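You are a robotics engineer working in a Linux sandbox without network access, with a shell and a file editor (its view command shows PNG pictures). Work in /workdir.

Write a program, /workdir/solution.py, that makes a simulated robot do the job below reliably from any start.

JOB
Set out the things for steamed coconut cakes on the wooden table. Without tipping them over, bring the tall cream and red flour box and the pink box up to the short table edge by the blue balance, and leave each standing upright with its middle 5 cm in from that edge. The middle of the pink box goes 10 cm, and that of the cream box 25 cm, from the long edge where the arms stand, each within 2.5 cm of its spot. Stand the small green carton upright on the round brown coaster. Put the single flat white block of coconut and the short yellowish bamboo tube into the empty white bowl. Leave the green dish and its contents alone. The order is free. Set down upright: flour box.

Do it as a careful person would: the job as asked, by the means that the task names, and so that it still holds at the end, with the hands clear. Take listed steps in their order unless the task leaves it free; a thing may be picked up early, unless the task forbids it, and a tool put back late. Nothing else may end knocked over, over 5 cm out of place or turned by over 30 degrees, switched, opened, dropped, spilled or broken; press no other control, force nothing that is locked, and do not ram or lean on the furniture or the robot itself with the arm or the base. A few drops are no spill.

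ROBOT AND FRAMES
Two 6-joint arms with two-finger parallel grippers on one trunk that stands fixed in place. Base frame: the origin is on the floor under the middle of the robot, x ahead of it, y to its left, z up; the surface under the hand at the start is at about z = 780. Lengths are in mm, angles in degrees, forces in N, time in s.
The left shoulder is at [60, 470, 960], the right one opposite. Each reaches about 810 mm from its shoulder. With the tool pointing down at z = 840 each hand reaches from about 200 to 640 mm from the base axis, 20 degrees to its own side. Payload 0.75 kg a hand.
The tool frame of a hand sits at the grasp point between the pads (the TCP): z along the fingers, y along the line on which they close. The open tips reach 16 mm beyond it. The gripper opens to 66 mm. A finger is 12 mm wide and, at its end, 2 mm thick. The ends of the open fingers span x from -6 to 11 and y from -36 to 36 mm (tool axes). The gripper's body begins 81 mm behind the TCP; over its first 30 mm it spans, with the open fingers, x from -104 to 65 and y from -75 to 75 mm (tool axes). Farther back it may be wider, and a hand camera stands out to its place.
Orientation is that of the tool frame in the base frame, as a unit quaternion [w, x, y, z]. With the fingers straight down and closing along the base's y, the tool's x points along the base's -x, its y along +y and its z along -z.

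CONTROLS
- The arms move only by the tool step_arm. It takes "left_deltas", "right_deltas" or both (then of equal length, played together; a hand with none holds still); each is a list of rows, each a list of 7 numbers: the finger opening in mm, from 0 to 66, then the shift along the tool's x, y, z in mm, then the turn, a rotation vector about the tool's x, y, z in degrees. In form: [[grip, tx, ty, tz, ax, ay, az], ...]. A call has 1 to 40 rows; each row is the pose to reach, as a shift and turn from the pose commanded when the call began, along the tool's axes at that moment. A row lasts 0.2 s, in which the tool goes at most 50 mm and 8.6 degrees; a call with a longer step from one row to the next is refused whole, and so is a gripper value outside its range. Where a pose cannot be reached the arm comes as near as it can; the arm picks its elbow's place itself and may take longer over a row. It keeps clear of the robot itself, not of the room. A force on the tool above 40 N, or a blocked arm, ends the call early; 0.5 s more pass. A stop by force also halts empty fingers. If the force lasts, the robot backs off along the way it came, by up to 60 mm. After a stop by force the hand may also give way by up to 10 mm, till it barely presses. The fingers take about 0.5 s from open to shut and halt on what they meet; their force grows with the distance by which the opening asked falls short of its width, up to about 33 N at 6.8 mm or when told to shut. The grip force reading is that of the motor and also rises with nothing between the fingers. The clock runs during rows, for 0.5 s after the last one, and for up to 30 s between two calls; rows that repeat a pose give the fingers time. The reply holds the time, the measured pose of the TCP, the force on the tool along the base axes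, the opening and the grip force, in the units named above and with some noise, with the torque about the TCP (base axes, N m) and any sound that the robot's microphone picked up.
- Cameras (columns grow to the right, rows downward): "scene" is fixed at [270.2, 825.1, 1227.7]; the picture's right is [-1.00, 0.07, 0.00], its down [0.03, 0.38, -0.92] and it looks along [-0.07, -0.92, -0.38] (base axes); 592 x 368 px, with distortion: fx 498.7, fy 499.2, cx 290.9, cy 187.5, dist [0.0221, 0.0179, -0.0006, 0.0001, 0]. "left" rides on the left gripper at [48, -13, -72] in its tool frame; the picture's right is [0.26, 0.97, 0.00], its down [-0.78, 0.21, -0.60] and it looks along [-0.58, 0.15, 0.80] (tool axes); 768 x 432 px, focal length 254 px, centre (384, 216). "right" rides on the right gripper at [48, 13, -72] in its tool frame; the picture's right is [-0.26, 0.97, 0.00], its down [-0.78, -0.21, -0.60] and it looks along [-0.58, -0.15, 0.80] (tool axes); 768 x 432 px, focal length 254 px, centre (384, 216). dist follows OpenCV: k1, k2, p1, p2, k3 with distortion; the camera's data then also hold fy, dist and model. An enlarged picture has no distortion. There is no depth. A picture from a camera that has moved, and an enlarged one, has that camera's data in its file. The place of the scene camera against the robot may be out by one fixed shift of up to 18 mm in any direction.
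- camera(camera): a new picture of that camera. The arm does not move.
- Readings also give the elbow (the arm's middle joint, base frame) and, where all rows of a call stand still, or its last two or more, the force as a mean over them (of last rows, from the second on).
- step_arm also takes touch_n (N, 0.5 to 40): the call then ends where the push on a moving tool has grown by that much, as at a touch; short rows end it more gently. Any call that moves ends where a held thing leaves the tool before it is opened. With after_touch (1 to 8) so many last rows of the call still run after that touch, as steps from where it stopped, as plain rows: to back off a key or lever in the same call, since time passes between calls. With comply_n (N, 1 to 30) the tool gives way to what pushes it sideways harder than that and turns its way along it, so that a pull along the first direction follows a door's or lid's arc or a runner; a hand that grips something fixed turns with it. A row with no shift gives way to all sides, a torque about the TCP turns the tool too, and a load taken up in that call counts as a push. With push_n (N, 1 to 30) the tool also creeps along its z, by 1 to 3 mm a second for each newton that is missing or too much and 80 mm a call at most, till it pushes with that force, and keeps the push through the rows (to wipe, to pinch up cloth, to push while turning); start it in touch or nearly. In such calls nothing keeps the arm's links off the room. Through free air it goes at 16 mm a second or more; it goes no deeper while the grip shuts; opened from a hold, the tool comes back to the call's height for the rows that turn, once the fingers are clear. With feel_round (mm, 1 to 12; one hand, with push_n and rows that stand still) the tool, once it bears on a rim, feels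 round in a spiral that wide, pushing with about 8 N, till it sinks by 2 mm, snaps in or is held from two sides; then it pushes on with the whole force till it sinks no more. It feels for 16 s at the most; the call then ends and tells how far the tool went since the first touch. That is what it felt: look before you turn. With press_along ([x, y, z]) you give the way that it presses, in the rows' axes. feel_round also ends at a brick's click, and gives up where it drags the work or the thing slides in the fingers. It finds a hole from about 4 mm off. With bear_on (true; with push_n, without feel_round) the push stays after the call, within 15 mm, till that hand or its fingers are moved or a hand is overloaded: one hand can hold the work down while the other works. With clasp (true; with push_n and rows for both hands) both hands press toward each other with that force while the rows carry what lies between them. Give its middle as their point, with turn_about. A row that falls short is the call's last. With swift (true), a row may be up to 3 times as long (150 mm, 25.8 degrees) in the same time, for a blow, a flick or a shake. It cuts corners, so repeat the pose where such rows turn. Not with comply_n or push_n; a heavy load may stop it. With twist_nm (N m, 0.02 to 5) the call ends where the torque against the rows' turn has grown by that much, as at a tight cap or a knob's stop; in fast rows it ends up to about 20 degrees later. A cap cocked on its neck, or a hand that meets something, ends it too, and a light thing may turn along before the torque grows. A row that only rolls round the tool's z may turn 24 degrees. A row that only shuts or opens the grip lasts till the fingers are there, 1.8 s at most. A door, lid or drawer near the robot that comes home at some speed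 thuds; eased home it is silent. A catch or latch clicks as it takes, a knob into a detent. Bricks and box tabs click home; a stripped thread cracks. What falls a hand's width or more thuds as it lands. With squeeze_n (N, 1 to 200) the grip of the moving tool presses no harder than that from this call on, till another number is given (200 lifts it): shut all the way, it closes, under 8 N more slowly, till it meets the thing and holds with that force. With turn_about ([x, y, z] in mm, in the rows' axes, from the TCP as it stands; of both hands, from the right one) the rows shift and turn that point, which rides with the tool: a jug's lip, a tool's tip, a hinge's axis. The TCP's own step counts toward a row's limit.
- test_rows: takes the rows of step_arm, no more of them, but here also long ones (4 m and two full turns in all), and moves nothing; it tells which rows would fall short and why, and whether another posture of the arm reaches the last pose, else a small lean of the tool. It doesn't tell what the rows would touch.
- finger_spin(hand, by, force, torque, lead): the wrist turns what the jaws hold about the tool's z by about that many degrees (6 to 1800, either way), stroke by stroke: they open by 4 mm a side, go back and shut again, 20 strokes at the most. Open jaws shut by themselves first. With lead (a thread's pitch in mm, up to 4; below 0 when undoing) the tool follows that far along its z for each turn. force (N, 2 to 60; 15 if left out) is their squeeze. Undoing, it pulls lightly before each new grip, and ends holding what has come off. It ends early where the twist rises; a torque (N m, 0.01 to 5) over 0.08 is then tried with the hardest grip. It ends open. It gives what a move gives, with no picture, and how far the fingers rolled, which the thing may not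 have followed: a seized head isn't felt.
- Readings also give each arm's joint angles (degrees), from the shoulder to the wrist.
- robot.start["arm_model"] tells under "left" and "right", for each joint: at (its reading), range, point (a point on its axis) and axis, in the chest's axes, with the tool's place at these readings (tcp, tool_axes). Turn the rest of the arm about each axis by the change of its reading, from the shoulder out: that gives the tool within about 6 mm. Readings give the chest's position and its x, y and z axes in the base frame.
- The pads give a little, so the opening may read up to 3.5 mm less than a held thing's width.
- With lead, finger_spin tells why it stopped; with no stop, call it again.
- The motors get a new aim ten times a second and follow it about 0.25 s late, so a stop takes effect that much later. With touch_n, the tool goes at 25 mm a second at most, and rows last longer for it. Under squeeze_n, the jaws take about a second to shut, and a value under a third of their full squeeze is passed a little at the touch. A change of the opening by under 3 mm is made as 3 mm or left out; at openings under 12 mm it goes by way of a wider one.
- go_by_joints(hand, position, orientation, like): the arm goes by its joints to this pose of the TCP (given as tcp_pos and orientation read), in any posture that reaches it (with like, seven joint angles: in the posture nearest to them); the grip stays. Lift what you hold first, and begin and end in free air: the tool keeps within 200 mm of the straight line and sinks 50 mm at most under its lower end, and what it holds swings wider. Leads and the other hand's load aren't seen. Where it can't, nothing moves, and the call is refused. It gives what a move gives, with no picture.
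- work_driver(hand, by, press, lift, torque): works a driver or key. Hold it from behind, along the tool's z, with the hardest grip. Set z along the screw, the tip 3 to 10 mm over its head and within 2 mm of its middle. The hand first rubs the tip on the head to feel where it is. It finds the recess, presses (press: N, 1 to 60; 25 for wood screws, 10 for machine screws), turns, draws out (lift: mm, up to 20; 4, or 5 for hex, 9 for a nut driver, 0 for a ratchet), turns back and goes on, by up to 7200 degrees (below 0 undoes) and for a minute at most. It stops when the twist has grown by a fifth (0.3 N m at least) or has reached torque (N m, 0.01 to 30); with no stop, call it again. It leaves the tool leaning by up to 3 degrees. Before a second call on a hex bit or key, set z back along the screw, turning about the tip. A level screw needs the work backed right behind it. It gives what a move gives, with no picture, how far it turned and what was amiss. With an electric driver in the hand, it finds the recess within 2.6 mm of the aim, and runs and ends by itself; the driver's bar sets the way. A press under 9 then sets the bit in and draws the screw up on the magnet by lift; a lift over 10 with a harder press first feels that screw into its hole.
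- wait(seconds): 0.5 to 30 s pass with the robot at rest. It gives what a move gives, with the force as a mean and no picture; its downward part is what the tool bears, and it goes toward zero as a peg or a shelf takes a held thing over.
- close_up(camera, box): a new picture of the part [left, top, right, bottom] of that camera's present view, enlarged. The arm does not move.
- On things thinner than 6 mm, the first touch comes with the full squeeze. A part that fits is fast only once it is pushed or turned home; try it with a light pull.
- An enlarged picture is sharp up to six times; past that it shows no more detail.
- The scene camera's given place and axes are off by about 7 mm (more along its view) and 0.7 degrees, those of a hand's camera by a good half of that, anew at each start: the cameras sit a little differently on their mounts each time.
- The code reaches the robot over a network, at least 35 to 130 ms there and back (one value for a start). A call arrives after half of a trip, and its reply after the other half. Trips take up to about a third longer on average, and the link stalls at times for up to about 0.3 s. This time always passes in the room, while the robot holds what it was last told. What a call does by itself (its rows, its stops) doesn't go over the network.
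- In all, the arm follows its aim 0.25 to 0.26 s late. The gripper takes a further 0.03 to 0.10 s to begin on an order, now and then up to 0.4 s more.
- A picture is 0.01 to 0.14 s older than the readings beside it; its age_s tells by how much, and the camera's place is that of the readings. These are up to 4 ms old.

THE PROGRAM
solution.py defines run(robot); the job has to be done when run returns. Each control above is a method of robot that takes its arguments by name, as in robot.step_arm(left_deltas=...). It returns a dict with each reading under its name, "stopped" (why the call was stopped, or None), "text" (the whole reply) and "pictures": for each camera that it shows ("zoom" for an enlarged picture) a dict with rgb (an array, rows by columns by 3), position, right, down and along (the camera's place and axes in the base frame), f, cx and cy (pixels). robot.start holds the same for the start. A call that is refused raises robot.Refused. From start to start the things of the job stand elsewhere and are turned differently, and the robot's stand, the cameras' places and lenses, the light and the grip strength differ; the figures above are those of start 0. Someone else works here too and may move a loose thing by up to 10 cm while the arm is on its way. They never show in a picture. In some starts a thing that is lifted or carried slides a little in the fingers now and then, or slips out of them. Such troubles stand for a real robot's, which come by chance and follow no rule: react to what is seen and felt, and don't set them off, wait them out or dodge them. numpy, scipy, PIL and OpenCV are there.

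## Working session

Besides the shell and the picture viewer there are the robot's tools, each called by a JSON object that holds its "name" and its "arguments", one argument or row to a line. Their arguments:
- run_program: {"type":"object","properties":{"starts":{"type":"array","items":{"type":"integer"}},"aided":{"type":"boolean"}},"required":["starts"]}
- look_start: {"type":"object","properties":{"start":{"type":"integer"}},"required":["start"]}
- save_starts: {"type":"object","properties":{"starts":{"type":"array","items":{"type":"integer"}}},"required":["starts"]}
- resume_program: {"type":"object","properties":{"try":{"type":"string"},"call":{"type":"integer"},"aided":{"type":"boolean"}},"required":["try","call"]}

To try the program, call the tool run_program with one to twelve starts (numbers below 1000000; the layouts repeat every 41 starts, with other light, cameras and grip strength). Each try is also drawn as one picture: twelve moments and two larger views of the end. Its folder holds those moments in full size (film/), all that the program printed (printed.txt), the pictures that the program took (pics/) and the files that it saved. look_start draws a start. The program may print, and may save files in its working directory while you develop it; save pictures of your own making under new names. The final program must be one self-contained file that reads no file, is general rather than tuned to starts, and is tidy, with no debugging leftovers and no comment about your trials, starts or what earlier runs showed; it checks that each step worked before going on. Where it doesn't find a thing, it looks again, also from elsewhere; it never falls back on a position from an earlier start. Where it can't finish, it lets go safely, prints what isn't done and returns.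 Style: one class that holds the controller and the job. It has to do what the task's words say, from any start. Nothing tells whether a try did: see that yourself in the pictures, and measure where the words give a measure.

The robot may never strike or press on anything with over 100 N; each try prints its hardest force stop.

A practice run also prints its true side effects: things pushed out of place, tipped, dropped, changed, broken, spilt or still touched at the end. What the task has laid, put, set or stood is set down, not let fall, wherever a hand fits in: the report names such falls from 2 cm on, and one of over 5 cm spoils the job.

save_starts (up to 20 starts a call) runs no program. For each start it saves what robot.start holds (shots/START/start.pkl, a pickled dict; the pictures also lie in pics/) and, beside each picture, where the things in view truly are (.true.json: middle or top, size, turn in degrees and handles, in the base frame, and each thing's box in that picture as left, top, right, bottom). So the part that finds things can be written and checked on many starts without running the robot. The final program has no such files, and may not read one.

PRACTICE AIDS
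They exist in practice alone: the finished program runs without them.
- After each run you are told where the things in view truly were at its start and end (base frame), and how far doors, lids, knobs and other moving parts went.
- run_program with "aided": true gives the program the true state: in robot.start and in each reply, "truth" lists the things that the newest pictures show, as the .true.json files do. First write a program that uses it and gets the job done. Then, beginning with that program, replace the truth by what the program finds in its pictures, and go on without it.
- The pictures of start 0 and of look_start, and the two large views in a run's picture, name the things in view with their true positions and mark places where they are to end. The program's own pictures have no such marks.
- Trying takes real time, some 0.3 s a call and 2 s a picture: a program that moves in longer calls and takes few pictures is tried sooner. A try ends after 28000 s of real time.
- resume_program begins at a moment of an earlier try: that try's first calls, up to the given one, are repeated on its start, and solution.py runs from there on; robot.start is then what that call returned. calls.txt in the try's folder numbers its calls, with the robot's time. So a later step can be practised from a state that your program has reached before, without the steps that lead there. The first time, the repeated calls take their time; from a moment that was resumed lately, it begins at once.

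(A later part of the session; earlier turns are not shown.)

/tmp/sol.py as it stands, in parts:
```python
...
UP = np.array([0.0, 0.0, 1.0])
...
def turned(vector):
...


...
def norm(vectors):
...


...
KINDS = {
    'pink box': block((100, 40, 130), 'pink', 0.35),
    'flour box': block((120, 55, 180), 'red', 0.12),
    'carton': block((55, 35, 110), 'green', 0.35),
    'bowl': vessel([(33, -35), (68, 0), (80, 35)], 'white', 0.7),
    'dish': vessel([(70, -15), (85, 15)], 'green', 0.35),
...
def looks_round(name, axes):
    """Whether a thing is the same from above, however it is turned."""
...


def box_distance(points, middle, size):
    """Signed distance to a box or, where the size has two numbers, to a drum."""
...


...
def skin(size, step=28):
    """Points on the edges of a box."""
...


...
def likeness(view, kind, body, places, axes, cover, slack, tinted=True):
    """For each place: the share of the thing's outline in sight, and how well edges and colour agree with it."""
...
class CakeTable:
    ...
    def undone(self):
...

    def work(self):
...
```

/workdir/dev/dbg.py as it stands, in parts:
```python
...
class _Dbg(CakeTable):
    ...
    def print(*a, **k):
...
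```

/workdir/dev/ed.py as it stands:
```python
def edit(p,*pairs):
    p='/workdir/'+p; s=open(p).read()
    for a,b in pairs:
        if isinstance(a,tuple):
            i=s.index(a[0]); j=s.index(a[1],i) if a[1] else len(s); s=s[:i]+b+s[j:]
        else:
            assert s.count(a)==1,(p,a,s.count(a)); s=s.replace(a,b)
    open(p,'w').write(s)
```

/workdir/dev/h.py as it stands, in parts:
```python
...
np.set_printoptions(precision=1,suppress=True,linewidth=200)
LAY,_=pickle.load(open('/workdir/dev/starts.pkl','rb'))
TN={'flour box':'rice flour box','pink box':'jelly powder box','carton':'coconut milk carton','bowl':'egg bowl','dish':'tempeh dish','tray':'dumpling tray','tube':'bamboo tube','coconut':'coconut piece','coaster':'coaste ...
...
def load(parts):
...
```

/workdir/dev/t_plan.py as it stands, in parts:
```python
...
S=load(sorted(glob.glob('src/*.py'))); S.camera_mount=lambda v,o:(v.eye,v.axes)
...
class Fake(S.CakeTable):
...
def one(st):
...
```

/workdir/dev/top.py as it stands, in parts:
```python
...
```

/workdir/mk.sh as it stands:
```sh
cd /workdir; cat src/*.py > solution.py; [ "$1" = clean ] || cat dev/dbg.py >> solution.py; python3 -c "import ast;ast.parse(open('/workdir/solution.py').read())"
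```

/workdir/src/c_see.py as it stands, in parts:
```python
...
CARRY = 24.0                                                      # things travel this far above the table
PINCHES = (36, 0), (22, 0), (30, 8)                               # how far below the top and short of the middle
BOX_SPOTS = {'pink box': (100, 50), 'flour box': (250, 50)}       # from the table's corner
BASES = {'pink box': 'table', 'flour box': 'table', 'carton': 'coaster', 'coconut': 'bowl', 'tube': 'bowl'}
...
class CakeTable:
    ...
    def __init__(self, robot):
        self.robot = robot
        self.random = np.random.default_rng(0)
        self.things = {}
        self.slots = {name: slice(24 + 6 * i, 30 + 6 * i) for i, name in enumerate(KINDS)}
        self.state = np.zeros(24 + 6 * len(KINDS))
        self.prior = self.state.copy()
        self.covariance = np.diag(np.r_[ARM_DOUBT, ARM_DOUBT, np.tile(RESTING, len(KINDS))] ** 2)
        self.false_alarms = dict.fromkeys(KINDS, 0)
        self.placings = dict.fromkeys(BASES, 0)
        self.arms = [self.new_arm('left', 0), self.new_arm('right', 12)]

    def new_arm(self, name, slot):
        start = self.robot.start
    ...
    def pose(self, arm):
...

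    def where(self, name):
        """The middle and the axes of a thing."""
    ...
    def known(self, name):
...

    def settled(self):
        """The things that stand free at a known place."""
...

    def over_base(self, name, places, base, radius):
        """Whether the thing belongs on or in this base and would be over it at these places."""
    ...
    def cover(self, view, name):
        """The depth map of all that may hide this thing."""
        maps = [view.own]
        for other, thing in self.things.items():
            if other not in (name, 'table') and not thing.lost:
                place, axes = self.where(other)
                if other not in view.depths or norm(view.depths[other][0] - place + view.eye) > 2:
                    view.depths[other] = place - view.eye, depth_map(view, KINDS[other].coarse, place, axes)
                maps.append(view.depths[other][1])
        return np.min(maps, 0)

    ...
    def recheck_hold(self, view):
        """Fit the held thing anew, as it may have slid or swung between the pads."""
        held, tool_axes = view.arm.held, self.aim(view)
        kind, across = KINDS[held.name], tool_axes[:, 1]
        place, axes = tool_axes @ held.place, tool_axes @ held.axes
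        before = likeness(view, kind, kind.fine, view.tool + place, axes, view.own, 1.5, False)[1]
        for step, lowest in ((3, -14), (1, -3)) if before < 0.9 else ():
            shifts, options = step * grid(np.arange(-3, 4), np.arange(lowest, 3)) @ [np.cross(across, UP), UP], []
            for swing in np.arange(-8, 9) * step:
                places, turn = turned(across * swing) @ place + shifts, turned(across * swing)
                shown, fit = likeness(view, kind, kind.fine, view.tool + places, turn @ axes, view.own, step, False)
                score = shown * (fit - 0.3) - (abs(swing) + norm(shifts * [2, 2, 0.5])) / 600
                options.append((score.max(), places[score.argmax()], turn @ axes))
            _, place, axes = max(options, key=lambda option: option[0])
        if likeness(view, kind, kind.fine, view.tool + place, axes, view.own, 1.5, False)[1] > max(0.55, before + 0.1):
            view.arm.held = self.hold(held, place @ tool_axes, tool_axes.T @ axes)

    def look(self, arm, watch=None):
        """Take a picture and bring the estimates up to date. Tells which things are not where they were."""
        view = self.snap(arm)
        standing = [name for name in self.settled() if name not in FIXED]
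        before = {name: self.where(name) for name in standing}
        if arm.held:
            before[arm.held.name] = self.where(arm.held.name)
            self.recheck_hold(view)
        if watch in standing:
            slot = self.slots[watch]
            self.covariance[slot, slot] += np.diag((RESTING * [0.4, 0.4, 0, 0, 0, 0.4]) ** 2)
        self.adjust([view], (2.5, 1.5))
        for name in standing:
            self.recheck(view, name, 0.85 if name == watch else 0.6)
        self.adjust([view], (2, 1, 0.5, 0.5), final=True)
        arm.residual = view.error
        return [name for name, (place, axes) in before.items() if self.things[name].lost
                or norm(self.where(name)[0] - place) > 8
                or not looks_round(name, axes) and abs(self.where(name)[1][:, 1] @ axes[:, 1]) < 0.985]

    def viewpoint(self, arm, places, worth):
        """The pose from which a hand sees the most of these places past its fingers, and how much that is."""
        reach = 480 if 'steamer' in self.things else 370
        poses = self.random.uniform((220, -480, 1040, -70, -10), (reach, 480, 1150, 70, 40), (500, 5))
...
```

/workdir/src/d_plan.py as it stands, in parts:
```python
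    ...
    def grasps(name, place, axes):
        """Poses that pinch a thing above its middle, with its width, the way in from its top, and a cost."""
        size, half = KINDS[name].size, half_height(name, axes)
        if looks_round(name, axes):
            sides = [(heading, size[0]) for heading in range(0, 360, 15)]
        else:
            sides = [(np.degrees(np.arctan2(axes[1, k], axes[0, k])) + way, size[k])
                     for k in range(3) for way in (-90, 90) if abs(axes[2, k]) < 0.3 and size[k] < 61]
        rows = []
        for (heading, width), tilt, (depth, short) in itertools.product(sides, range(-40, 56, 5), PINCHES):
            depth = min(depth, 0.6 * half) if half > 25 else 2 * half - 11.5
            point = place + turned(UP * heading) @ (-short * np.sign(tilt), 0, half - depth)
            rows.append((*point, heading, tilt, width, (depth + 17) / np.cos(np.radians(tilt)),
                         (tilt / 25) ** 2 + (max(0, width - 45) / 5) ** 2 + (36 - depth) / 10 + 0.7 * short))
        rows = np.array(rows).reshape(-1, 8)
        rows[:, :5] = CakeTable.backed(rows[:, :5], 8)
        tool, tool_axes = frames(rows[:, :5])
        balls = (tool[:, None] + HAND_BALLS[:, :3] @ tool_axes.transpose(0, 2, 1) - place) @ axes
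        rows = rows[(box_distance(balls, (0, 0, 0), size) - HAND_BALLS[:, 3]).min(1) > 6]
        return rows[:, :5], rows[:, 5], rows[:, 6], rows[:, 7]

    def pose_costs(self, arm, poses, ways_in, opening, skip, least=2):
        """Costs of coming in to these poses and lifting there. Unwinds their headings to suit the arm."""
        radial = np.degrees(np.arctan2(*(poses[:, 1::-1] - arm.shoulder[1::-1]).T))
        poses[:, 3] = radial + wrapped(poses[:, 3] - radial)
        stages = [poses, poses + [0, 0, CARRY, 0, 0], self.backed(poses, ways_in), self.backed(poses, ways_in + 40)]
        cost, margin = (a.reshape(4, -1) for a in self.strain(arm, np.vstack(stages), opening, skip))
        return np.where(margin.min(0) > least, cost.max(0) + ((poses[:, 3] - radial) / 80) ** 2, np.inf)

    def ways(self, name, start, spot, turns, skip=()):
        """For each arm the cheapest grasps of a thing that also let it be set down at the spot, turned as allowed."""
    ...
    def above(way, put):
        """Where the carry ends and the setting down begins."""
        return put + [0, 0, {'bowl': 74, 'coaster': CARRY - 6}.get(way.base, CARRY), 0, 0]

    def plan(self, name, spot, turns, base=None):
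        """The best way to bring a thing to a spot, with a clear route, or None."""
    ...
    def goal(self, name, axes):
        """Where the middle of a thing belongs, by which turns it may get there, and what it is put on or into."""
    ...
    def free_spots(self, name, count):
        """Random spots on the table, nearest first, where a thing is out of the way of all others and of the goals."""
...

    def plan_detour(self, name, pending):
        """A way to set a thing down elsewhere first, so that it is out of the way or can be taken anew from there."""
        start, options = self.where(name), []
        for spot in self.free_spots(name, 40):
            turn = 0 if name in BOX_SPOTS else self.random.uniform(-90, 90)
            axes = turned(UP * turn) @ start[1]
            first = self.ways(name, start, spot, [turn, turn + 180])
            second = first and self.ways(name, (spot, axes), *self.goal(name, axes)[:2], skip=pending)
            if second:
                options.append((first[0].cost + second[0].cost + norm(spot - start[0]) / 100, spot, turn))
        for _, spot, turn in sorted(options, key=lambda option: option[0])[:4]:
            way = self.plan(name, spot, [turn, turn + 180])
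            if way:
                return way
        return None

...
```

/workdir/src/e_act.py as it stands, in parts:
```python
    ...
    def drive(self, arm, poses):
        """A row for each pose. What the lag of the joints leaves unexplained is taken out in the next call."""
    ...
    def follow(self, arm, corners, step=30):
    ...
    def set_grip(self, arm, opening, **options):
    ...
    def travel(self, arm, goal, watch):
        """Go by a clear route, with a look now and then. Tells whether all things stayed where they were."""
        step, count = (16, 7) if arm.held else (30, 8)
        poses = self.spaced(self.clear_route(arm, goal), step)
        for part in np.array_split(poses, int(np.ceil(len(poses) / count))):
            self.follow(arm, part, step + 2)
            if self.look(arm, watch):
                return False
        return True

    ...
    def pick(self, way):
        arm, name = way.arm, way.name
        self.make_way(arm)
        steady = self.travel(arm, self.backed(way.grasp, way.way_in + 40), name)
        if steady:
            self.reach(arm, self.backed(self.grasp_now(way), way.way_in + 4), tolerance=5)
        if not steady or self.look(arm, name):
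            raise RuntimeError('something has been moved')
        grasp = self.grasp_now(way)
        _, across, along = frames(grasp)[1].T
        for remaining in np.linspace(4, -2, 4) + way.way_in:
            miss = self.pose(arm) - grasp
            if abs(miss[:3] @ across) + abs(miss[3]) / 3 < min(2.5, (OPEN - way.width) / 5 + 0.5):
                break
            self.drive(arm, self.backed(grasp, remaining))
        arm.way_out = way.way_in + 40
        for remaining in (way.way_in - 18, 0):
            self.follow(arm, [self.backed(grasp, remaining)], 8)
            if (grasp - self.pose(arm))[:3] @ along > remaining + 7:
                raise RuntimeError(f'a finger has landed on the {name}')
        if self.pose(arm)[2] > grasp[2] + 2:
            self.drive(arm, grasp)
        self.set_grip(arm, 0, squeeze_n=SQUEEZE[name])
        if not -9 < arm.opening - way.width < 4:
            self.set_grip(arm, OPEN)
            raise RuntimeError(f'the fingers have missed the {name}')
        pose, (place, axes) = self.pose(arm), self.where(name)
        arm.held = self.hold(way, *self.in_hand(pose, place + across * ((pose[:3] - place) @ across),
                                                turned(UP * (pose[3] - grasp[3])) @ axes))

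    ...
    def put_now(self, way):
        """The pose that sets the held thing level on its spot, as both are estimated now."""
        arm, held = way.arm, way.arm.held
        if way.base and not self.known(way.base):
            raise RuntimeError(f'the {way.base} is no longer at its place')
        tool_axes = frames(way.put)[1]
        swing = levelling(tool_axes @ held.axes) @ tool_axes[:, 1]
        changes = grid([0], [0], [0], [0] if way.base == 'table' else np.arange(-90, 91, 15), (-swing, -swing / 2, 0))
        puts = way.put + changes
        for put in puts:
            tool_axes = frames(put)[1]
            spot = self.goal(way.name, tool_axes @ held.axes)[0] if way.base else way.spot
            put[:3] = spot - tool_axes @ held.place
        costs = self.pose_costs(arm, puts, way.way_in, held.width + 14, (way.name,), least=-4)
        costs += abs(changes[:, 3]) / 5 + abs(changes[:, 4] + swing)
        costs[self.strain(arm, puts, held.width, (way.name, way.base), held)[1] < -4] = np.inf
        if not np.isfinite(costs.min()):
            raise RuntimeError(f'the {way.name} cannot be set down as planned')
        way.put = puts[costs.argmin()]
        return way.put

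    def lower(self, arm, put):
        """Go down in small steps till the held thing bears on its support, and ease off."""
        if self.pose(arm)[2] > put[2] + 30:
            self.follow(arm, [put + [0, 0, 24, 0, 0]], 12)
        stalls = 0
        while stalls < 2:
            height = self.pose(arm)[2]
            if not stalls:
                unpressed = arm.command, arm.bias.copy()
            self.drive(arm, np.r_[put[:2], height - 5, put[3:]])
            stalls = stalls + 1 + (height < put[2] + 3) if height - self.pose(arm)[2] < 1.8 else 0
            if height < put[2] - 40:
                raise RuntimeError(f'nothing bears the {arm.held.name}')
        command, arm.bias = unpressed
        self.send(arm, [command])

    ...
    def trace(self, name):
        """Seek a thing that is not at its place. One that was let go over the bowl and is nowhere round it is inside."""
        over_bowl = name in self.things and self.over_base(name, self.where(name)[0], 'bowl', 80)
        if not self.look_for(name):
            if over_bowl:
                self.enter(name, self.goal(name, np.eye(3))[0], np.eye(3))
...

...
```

View /workdir/view/a.png

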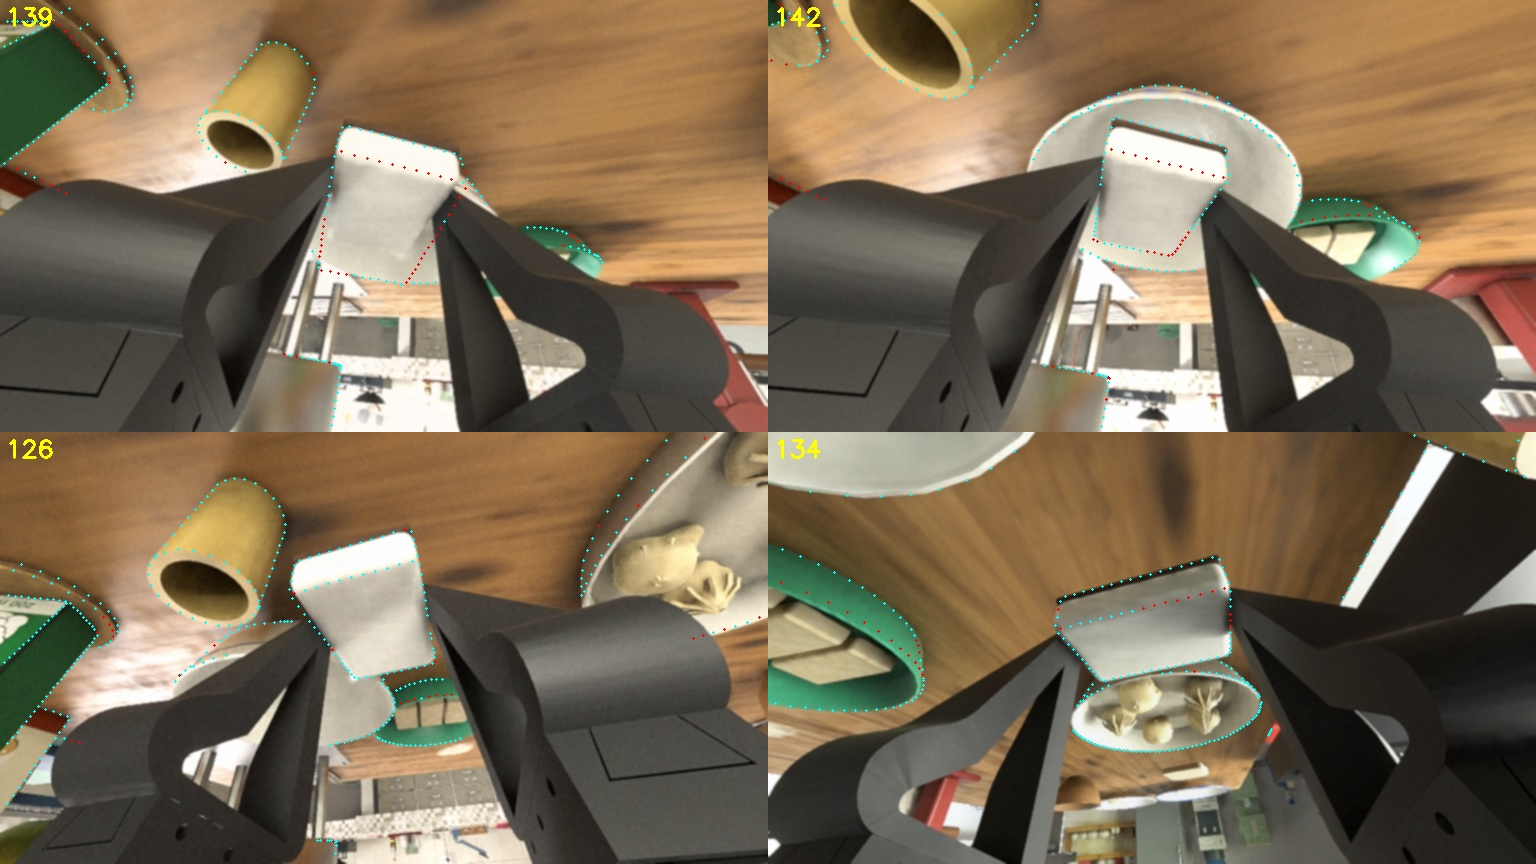

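```bash
cd /workdir && cat > /tmp/e1.py <<'E'
import sys; sys.path.insert(0,'/workdir/dev')
from ed import edit
edit('src/c_see.py',
("""        maps = [view.own]
        for other, thing in self.things.items():
            if other not in (name, 'table') and not thing.lost:
""","""        maps, hollow = [view.own], name in self.things and (self.things[name].in_bowl or self.things[name].fell)
        for other, thing in self.things.items():
            if other not in (name, 'table') and not thing.lost and not (other == 'bowl' and hollow):
"""),
("""        if likeness(view, kind, kind.fine, view.tool + place, axes, view.own, 1.5, False)[1] > max(0.55, before + 0.1):
""","""        after = likeness(view, kind, kind.fine, view.tool + place, axes, view.own, 1.5, False)[1]
        if after > max(0.55, before + (0.35 if held.name == 'coconut' else 0.1)):
"""),
("""        arm.residual = view.error
        return [name for name, (place, axes) in before.items() if self.things[name].lost
                or norm(self.where(name)[0] - place) > 8
                or not looks_round(name, axes) and abs(self.where(name)[1][:, 1] @ axes[:, 1]) < 0.985]
""","""        arm.residual = view.error
        moved = [name for name, (place, axes) in before.items() if self.things[name].lost
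                 or norm(self.where(name)[0] - place) > (8 if name in BASES else 12)
                 or not looks_round(name, axes) and abs(self.where(name)[1][:, 1] @ axes[:, 1]) < 0.985]
        for thing in self.things.values():
            thing.lost |= thing.in_bowl and 'bowl' in moved
        return moved
"""))
edit('src/d_plan.py',
("2 * half - 11.5","2 * half - 12.5"),
("{'bowl': 74, 'coaster': CARRY - 6}","{'bowl': 76, 'coaster': CARRY + 6}"))
edit('src/e_act.py',
("step, count = (16, 7) if arm.held else (30, 8)","step, count = (16, 5) if arm.held else (30, 8)"),
("""        if not -9 < arm.opening - way.width < 4:
""","""        if arm.opening > way.width + 4:     # the tips may be dragging on the table
            self.drive(arm, grasp + [0, 0, 3, 0, 0])
            self.set_grip(arm, 0)
        if not -9 < arm.opening - way.width < 4:
"""),
(("    def lower(self, arm, put):","        command, arm.bias = unpressed"),
'''    def lower(self, arm, put):
        """Go down in small steps till the held thing bears on its support or slides up the pads, and ease off."""
        if self.pose(arm)[2] > put[2] + 30:
            self.follow(arm, [put + [0, 0, 24, 0, 0]], 12)
        stalls, unpressed = 0, (arm.command, arm.bias.copy())
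        while stalls < 2 and self.pose(arm)[2] > put[2] - 10:
            height = self.pose(arm)[2]
            if not stalls:
                unpressed = arm.command, arm.bias.copy()
            self.drive(arm, np.r_[put[:2], height - 5, put[3:]])
            stalls = stalls + 1 + (height < put[2] + 3) if height - self.pose(arm)[2] < 2.4 else 0
'''),
("""        over_bowl = name in self.things and self.over_base(name, self.where(name)[0], 'bowl', 80)
""","""        over_bowl = name in self.things and (self.things[name].in_bowl
                                             or self.over_base(name, self.where(name)[0], 'bowl', 80))
"""))
E
python3 /tmp/e1.py && sh mk.sh && cat /tmp/d1.py; cat dev/t_plan.py
```

```text
import sys; sys.path.insert(0,'dev')
from t_plan import *
for st in (15,34):
    c=Fake(S.Record(start=pickle.load(open(f'shots/{st}/start.pkl','rb')))); c.st=st; c.log=''; c.t=c.looks=0; c.survey()
    for n in S.BOX_SPOTS: c.enter(n,c.goal(n,np.eye(3))[0],np.eye(3))
    pl,ax=c.where('carton'); print(pl, c.where('steamer')[0], truth(st)['carton'])
    g,w,wi,l=c.grasps('carton',pl,ax); arm=c.arms[1]
    cost=c.pose_costs(arm,g,wi,66,('carton',))
    for i in range(len(g)):
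        if g[i,4]>=40 or np.isfinite(cost[i]):
            st4=np.array([g[i],g[i]+[0,0,24,0,0],c.backed(g[i],wi[i]),c.backed(g[i],wi[i]+40)])
            m=c.strain(arm,st4,66,('carton',))[1]
            if m.min()>-15: print(g[i],w[i],cost[i],m,c.joints_for(arm,st4)[0][0])
    print(len(c.ways('carton',(pl,ax),*c.goal('carton',ax)[:2])))
import sys; sys.path.insert(0,'dev')
from h import *
import builtins
S=load(sorted(glob.glob('src/*.py'))); S.camera_mount=lambda v,o:(v.eye,v.axes)
S.print=lambda *a:'All is' in a[0] or builtins.print('   ',*a)
class Fake(S.CakeTable):
    def survey(self):
        T=truth(self.st); x0,y0=T['table'][0][:2]; b=T['bowl'][0]
        for n,(p,y) in T.items(): self.enter(n,p,S.turned(S.UP*y*(not S.KINDS[n].round)))
        for a in self.arms: self.follow(a,[a.home])
    def look(self,arm,watch=None): self.looks+=1; arm.view=None; return []
    def send(self,arm,cmds,**k):
        P,R=S.forward(arm,np.r_[[arm.command],cmds]); assert len(cmds)<=34
        arm.command=cmds[-1]; arm.joints=cmds[-1]-self.lag(arm,cmds[-1])-arm.bias; self.t+=len(cmds)*.2+.5
        arm.opening=arm.grip or self.w
        if arm.held and arm.held.name in('pink box','flour box','carton'): self.top=max(self.top,P[:,2].max()-self.z0)
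    def search(self,v,n,*a,**k): return 0,*self.where(n)
    def agreement(self,*a,**k): return 1,1
    def inspect(self): pass
    def trace(self,n): pass
    def look_for(self,*a): return False
    def lower(self,arm,put): self.drive(arm,self.spaced([self.pose(arm),put],10))
    def pick(self,way):
        self.w=way.width; self.top=0; self.z0=way.grasp[2]; super().pick(way)
    def place(self,way):
        super().place(way); m=min(self.strain(way.arm,np.array([way.put]),way.width+14,(way.name,))[1])
        self.log+=f' | {way.name[:4]}{"" if way.base else "*"} {way.arm.name[0]} t{way.grasp[4]:.0f} c{way.cost:.0f}'+(' wide' if way.width>50 and way.name=='carton' else '')+(f' h{self.top:.0f}' if self.top>35 else '')+(f' m{m:.0f}' if m<8 else '')
def one(st):
    t0=time.time(); c=Fake(S.Record(start=pickle.load(open(f'shots/{st}/start.pkl','rb')))); c.st=st; c.log=''; c.t=c.looks=0
    c.work(); print(st,f'{time.time()-t0:.0f}s sim{c.t:.0f} L{c.looks}',c.log,[n for n in S.BASES if not c.is_done(n)] or '',flush=True)
if __name__=='__main__':
    from multiprocessing import Pool
    Pool(2).map(one,[int(a) for a in sys.argv[1:]] or range(41),1)
```

```bash
cd /workdir && python3 /tmp/d1.py 2>&1 | tail -22; python3 dev/top.py 34 15 33
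```

```text
[ 578. -199.  835.] [ 730. -220.  780.] (array([ 578., -199.,  835.]), 115.0)
[ 573.3 -201.2  863.1   25.    40. ] 55.0 inf [-1.8 -1.8  9.4 12.4] [28.4 42.1 82.7 -8.1 15.4 10.4]
[ 573.3 -201.2  874.1   25.    40. ] 55.0 inf [-1.8 -1.8 10.3 13.1] [28.4 40.9 82.3 -7.4 17.   9.6]
[ 566.1 -204.6  866.1   25.    40. ] 55.0 8.578205241066952 [ 5.1  5.1  8.9 12. ] [28.4 40.5 84.9 -8.6 14.8 10.9]
[ 572.9 -201.4  862.7   25.    45. ] 55.0 inf [-1.8  1.6  0.6  3.3] [ 28.5  41.4  86.8 -19.8   7.2  22.1]
[ 572.9 -201.4  873.7   25.    45. ] 55.0 inf [-0.3  3.2  1.6  4. ] [ 28.5  40.2  86.5 -16.3   8.7  18.6]
[ 565.6 -204.8  865.7   25.    45. ] 55.0 inf [-2.3  1.1  0.2  3. ] [ 28.5  39.9  88.9 -21.8   6.7  24.1]
[ 572.4 -201.6  862.1   25.    50. ] 55.0 inf [-5.8 -5.7 -5.8 -4.8] [  28.6   41.3   90.4 -121.4    3.2  123.7]
[ 572.4 -201.6  873.1   25.    50. ] 55.0 inf [-6.3 -4.6 -5.7 -4.4] [ 28.6  39.9  90.2 -91.4   2.7  93.6]
[ 565.2 -205.   865.1   25.    50. ] 55.0 inf [-5.5 -5.9 -5.8 -4.9] [  28.6   39.8   92.5 -128.6    3.5  130.9]
3
[ 584. -212.  835.] [ 730. -170.  780.] (array([ 584., -212.,  835.]), 114.0)
[ 579.3 -214.1  863.1   24.    40. ] 55.0 inf [-2.3 -2.3  3.  11.4] [26.9 41.9 82.9 -7.  15.3  9. ]
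[ 579.3 -214.1  874.1   24.    40. ] 55.0 inf [-2.3 -2.3  9.1 13.1] [26.9 40.7 82.5 -6.4 16.9  8.3]
[ 572.  -217.3  866.1   24.    40. ] 55.0 inf [5.6 5.6 0.4 9.5] [26.9 40.4 85.1 -7.4 14.7  9.4]
[ 578.8 -214.3  862.7   24.    45. ] 55.0 inf [-2.   1.5 -5.5  3.2] [ 27.   41.3  87.  -17.4   7.   19.4]
[ 578.8 -214.3  873.7   24.    45. ] 55.0 inf [-0.4  3.1 -1.2  3.9] [ 27.   40.   86.7 -14.2   8.6  16.2]
[ 571.5 -217.6  865.7   24.    45. ] 55.0 inf [-2.5  1.  -7.1  1.9] [ 27.   39.7  89.1 -19.2   6.5  21.2]
[ 578.4 -214.5  862.1   24.    50. ] 55.0 inf [ -6.1  -6.1 -13.5  -5.2] [  27.1   41.1   90.6 -126.5    2.9  128.5]
[ 578.4 -214.5  873.1   24.    50. ] 55.0 inf [-6.7 -4.8 -8.5 -4.7] [ 27.1  39.8  90.4 -93.3   2.3  95.2]
0
```

View /workdir/view/a.png

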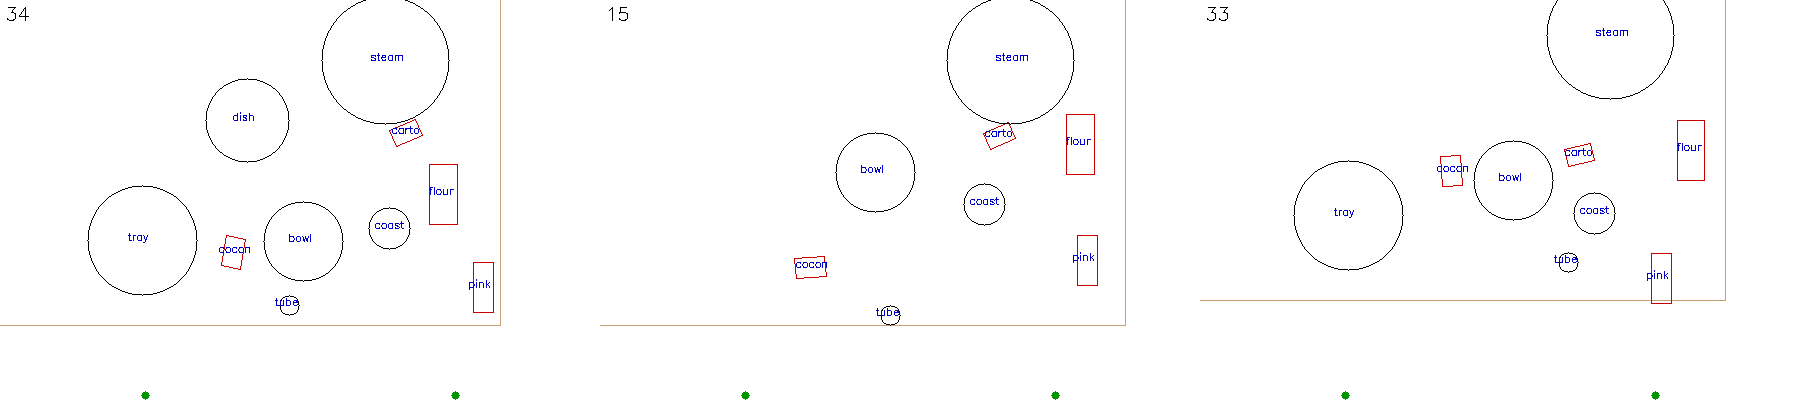

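```bash
cd /workdir && cat > /tmp/e2.py <<'E'
import sys; sys.path.insert(0,'/workdir/dev')
from ed import edit
edit('src/c_see.py',
("""        self.placings = dict.fromkeys(BASES, 0)
""","""        self.placings = dict.fromkeys(BASES, 0)
        self.detours = dict.fromkeys(BASES, 0)
        self.least_margin = MARGINS[0]
"""),
("PINCHES = (36, 0), (22, 0), (30, 8) ","MARGINS = 2, -3                                                   # round the hand's generous model, as a rule and at need\nPINCHES = (36, 0), (22, 0), (30, 8) "))
edit('src/d_plan.py',
("def pose_costs(self, arm, poses, ways_in, opening, skip, least=2):","def pose_costs(self, arm, poses, ways_in, opening, skip, leeway=0):"),
("margin.min(0) > least,","margin.min(0) > self.least_margin - leeway,"),
(("    def plan_detour(self, name, pending):",None),
'''    def plan_detour(self, name, pending, blocked):
        """A way to set a thing down elsewhere first: clear of those that it blocks, and where it can be taken anew."""
        start, options = self.where(name), []
        spots = [spot for spot in self.free_spots(name, 150)
                 if all(norm((spot - self.where(other)[0])[:2]) > 200 for other in blocked)]
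        for spot in spots[:60:2]:
            turn = 0 if name in BOX_SPOTS else self.random.uniform(-90, 90)
            axes = turned(UP * turn) @ start[1]
            first = self.ways(name, start, spot, [turn, turn + 180])
            second = first and self.ways(name, (spot, axes), *self.goal(name, axes)[:2], skip=pending)
            if second:
                options.append((first[0].cost + second[0].cost + norm(spot - start[0]) / 100, spot, turn))
        for _, spot, turn in sorted(options, key=lambda option: option[0])[:4]:
            way = self.plan(name, spot, [turn, turn + 180])
            if way:
                self.detours[name] += 1
                return way
        return None

    def direct_move(self, pending):
        """The first easy move to a goal, or the cheapest one. What has been set aside waits for the rest."""
        best = None
        for name in sorted(pending, key=self.detours.get):
            if best and (best.cost < 22 or self.detours[name] > self.detours[best.name]):
                break
            if name != 'tube' or 'coconut' not in pending or self.least_margin == MARGINS[-1] and not best:
                way = self.plan(name, *self.goal(name, self.where(name)[1]))
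                if way and (not best or way.cost < best.cost):
                    best = way
        return best

    def roundabout_move(self, pending):
        """A detour for a thing that cannot go straight to its goal or that keeps another from it."""
        def possible(name, skip):
            start = self.where(name)
            return self.ways(name, start, *self.goal(name, start[1])[:2], skip=skip)

        stuck = [name for name in pending if not possible(name, ())]
        for name in BASES:
            if name in self.settled() and self.known(BASES[name]) and self.detours[name] < 3:
                blocked = [other for other in stuck if other != name and possible(other, (name,))]
                if blocked or name in stuck and not possible(name, pending):
                    way = self.plan_detour(name, pending, blocked)
                    if way:
                        return way
        return None

    def choose(self, pending):
        """The next move: straight to a goal where that can be, else by way of a free spot."""
        for self.least_margin in MARGINS:
            way = self.direct_move(pending) or self.roundabout_move(pending)
            if way:
                return way
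        return None
'''))
edit('src/e_act.py',("(way.name,), least=-4)","(way.name,), leeway=6)"))
E
python3 /tmp/e2.py && sh mk.sh && cat dev/h.py | head -40 && time python3 dev/t_plan.py 34 15 33 0
```

```text
import sys,pickle,glob,time,os
os.environ['OMP_NUM_THREADS']='1'; os.environ['OPENBLAS_NUM_THREADS']='1'
import numpy as np, cv2
cv2.setNumThreads(1)
np.set_printoptions(precision=1,suppress=True,linewidth=200)
LAY,_=pickle.load(open('/workdir/dev/starts.pkl','rb'))
TN={'flour box':'rice flour box','pink box':'jelly powder box','carton':'coconut milk carton','bowl':'egg bowl','dish':'tempeh dish','tray':'dumpling tray','tube':'bamboo tube','coconut':'coconut piece','coaster':'coaster'}
def truth(s):
    T=LAY[s%41]; b=T['balance weight plate']['centre']; x0,y0=b[0]-310,b[1]+150
    o={k:(np.array(T[v]['centre'],float),T[v]['yaw']) for k,v in TN.items() if v in T}
    o['table']=(np.array([x0,y0,780.]),0); o['steamer']=(np.array([x0+530,y0+230,780.]),0); return o
def load(parts):
    import types; m=types.ModuleType('sol'); exec(compile(''.join(open(f).read() for f in parts),'/tmp/sol.py','exec'),m.__dict__); open('/tmp/sol.py','w').write(''.join(open(f).read() for f in parts)); return m
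def overlay(S,c,v,names=None):
    im=(cv2.cvtColor(v.lab,cv2.COLOR_Lab2BGR)*255).astype(np.uint8)
    own=cv2.resize((v.own<S.FAR).astype(np.uint8),None,fx=4,fy=4,interpolation=0)>0; im[own]=im[own]//2+np.uint8([60,0,0])
    for n in names or c.things:
        l=S.outline(v,S.KINDS[n].fine,*c.where(n),c.cover(v,n)); h=S.edge_hits(v,l,1.2+.8*l.scale)
        for u,w,k in zip(l.spots,l.weight,h):
            if w>0: cv2.circle(im,tuple(np.rint(u).astype(int).tolist()),1,(255,255,0) if k>.5 else (0,0,255),-1)
    return im
15 14s sim107 L33  | pink r t0 c0 | flou r t20 c5 h42 | coco l t15 c11 | tube l t15 c8 | cart r t40 c23 wide h45 
34 23s sim147 L50  | pink r t10 c1 | flou r t0 c4 h38 | coco l t15 c17 | tube l t10 c6 | flou* r t0 c6 h35 | cart r t40 c26 wide h44 | flou r t0 c6 
33 12s sim104 L30  | pink r t0 c1 | flou r t0 c4 h42 | cart r t15 c4 h47 | coco l t20 c26 m2 | tube r t20 c6 
0 13s sim101 L32  | pink r t-5 c2 h39 | flou r t25 c6 h43 | cart r t0 c2 h43 | coco l t-5 c11 | tube l t5 c6 
real	0m36.533s
user	1m0.284s
sys	0m1.446s
```

```bash
cd /workdir && python3 - <<'E'
import sys; sys.path.insert(0,'/workdir/dev')
from ed import edit
edit('src/d_plan.py',(" or self.least_margin == MARGINS[-1] and not best:",":"))
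E
cat > dev/t_rand.py <<'E'
import sys; sys.path.insert(0,'dev')
from t_plan import *
import t_plan
def poly(n,p,y):
    k=S.KINDS[n]
    if n=='steamer': return None
    if k.round: a=np.arange(24)*np.pi/12; return p[:2]+k.size[0]/2*np.c_[np.cos(a),np.sin(a)]
    return p[:2]+(S.skin(k.size,10)@S.turned(S.UP*y).T)[:,:2]
def gap(T,n):
    P=poly(n,*T[n]); g=1e9
    for m in T:
        if m in (n,'table','steamer'): continue
        k=S.KINDS[m]; loc=(np.c_[P,np.zeros(len(P))]-[*T[m][0][:2],0])@S.turned(S.UP*T[m][1])
        g=min(g,S.box_distance(loc,(0,0,0),(k.size[0],1000) if k.round else (*k.size[:2],1000)).min(), np.hypot(*(T[m][0]-T[n][0])[:2]))
    return g
def steam(T,n): return S.norm(poly(n,*T[n])-T['steamer'][0][:2]).min()-129
JOB=['pink box','flour box','carton','coaster','coconut','tube','bowl']
if sys.argv[1]=='stats':
    for n in JOB:
        A=np.array([[*(T[n][0]-T['table'][0])[:2],gap(T,n),steam(T,n)] for T in map(truth,range(41)) if n in T]); print(n,A.min(0),A.max(0),np.sort(A[:,2])[:4])
    sys.exit()
base=truth
LIM={n:np.array([(T[n][0]-T['table'][0])[:2] for T in map(base,range(41)) if n in T]) for n in JOB}
def rand(seed):
    r=np.random.default_rng(seed); T=base(seed)
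    for n in JOB:
        old=T[n]
        for _ in range(50):
            T[n]=(old[0]+[*r.normal(0,25,2),0], old[1] if 'box' in n else r.uniform(-180,180)); d=(T[n][0]-T['table'][0])[:2]
            if gap(T,n)>{'coconut':18,'tube':18}.get(n,14) and gap(T,'coconut')>18 and (d>LIM[n].min(0)-5).all() and (d<LIM[n].max(0)+5).all() and steam(T,n)>(-5 if n=='carton' else 20): break
        else: T[n]=old
    return T
def two(seed):
    T=rand(seed); t_plan.truth=lambda s:T
    t0=time.time(); c=Fake(S.Record(start=pickle.load(open(f'shots/{seed%41}/start.pkl','rb')))); c.st=seed; c.log=''; c.t=c.looks=0
    c.work(); print(seed,f'{time.time()-t0:.0f}s',c.log,('FAIL',c.undone()) if c.undone() else '',flush=True)
if __name__=='__main__':
    from multiprocessing import Pool
    Pool(2).map(two,range(int(sys.argv[1]),int(sys.argv[2])) if sys.argv[1]!='only' else [int(a) for a in sys.argv[2:]],1)
E
sh mk.sh; python3 dev/t_rand.py stats; (python3 dev/t_rand.py 1000 1123 > /tmp/rand1.txt 2>&1 &)
```

```text
pink box [ 38.   21.   21.  106.5] [249.  263.  125.6 339. ] [21.  25.2 26.5 32. ]
flour box [208.   29.   12.8   0.8] [375.  300.  152.2 168.4] [12.8 14.7 17.6 19. ]
carton [208.  124.   12.7 -10.7] [434.  435.  150.9 165.8] [12.7 14.6 17.  18.4]
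coaster [ 36.  169.   24.   60.3] [325.  393.  114.1 337.9] [24.  25.  30.5 32. ]
coconut [ 34.  427.   10.6 207.9] [334.  720.  160.7 468.3] [10.6 13.  15.7 16. ]
tube [ 20.  203.   16.9 194.5] [201.  612.  130.  436.4] [16.9 21.  23.  23. ]
bowl [167.  309.   13.1  68.5] [319.  573.  105.5 278.2] [13.1 15.8 16.2 22.4]
```

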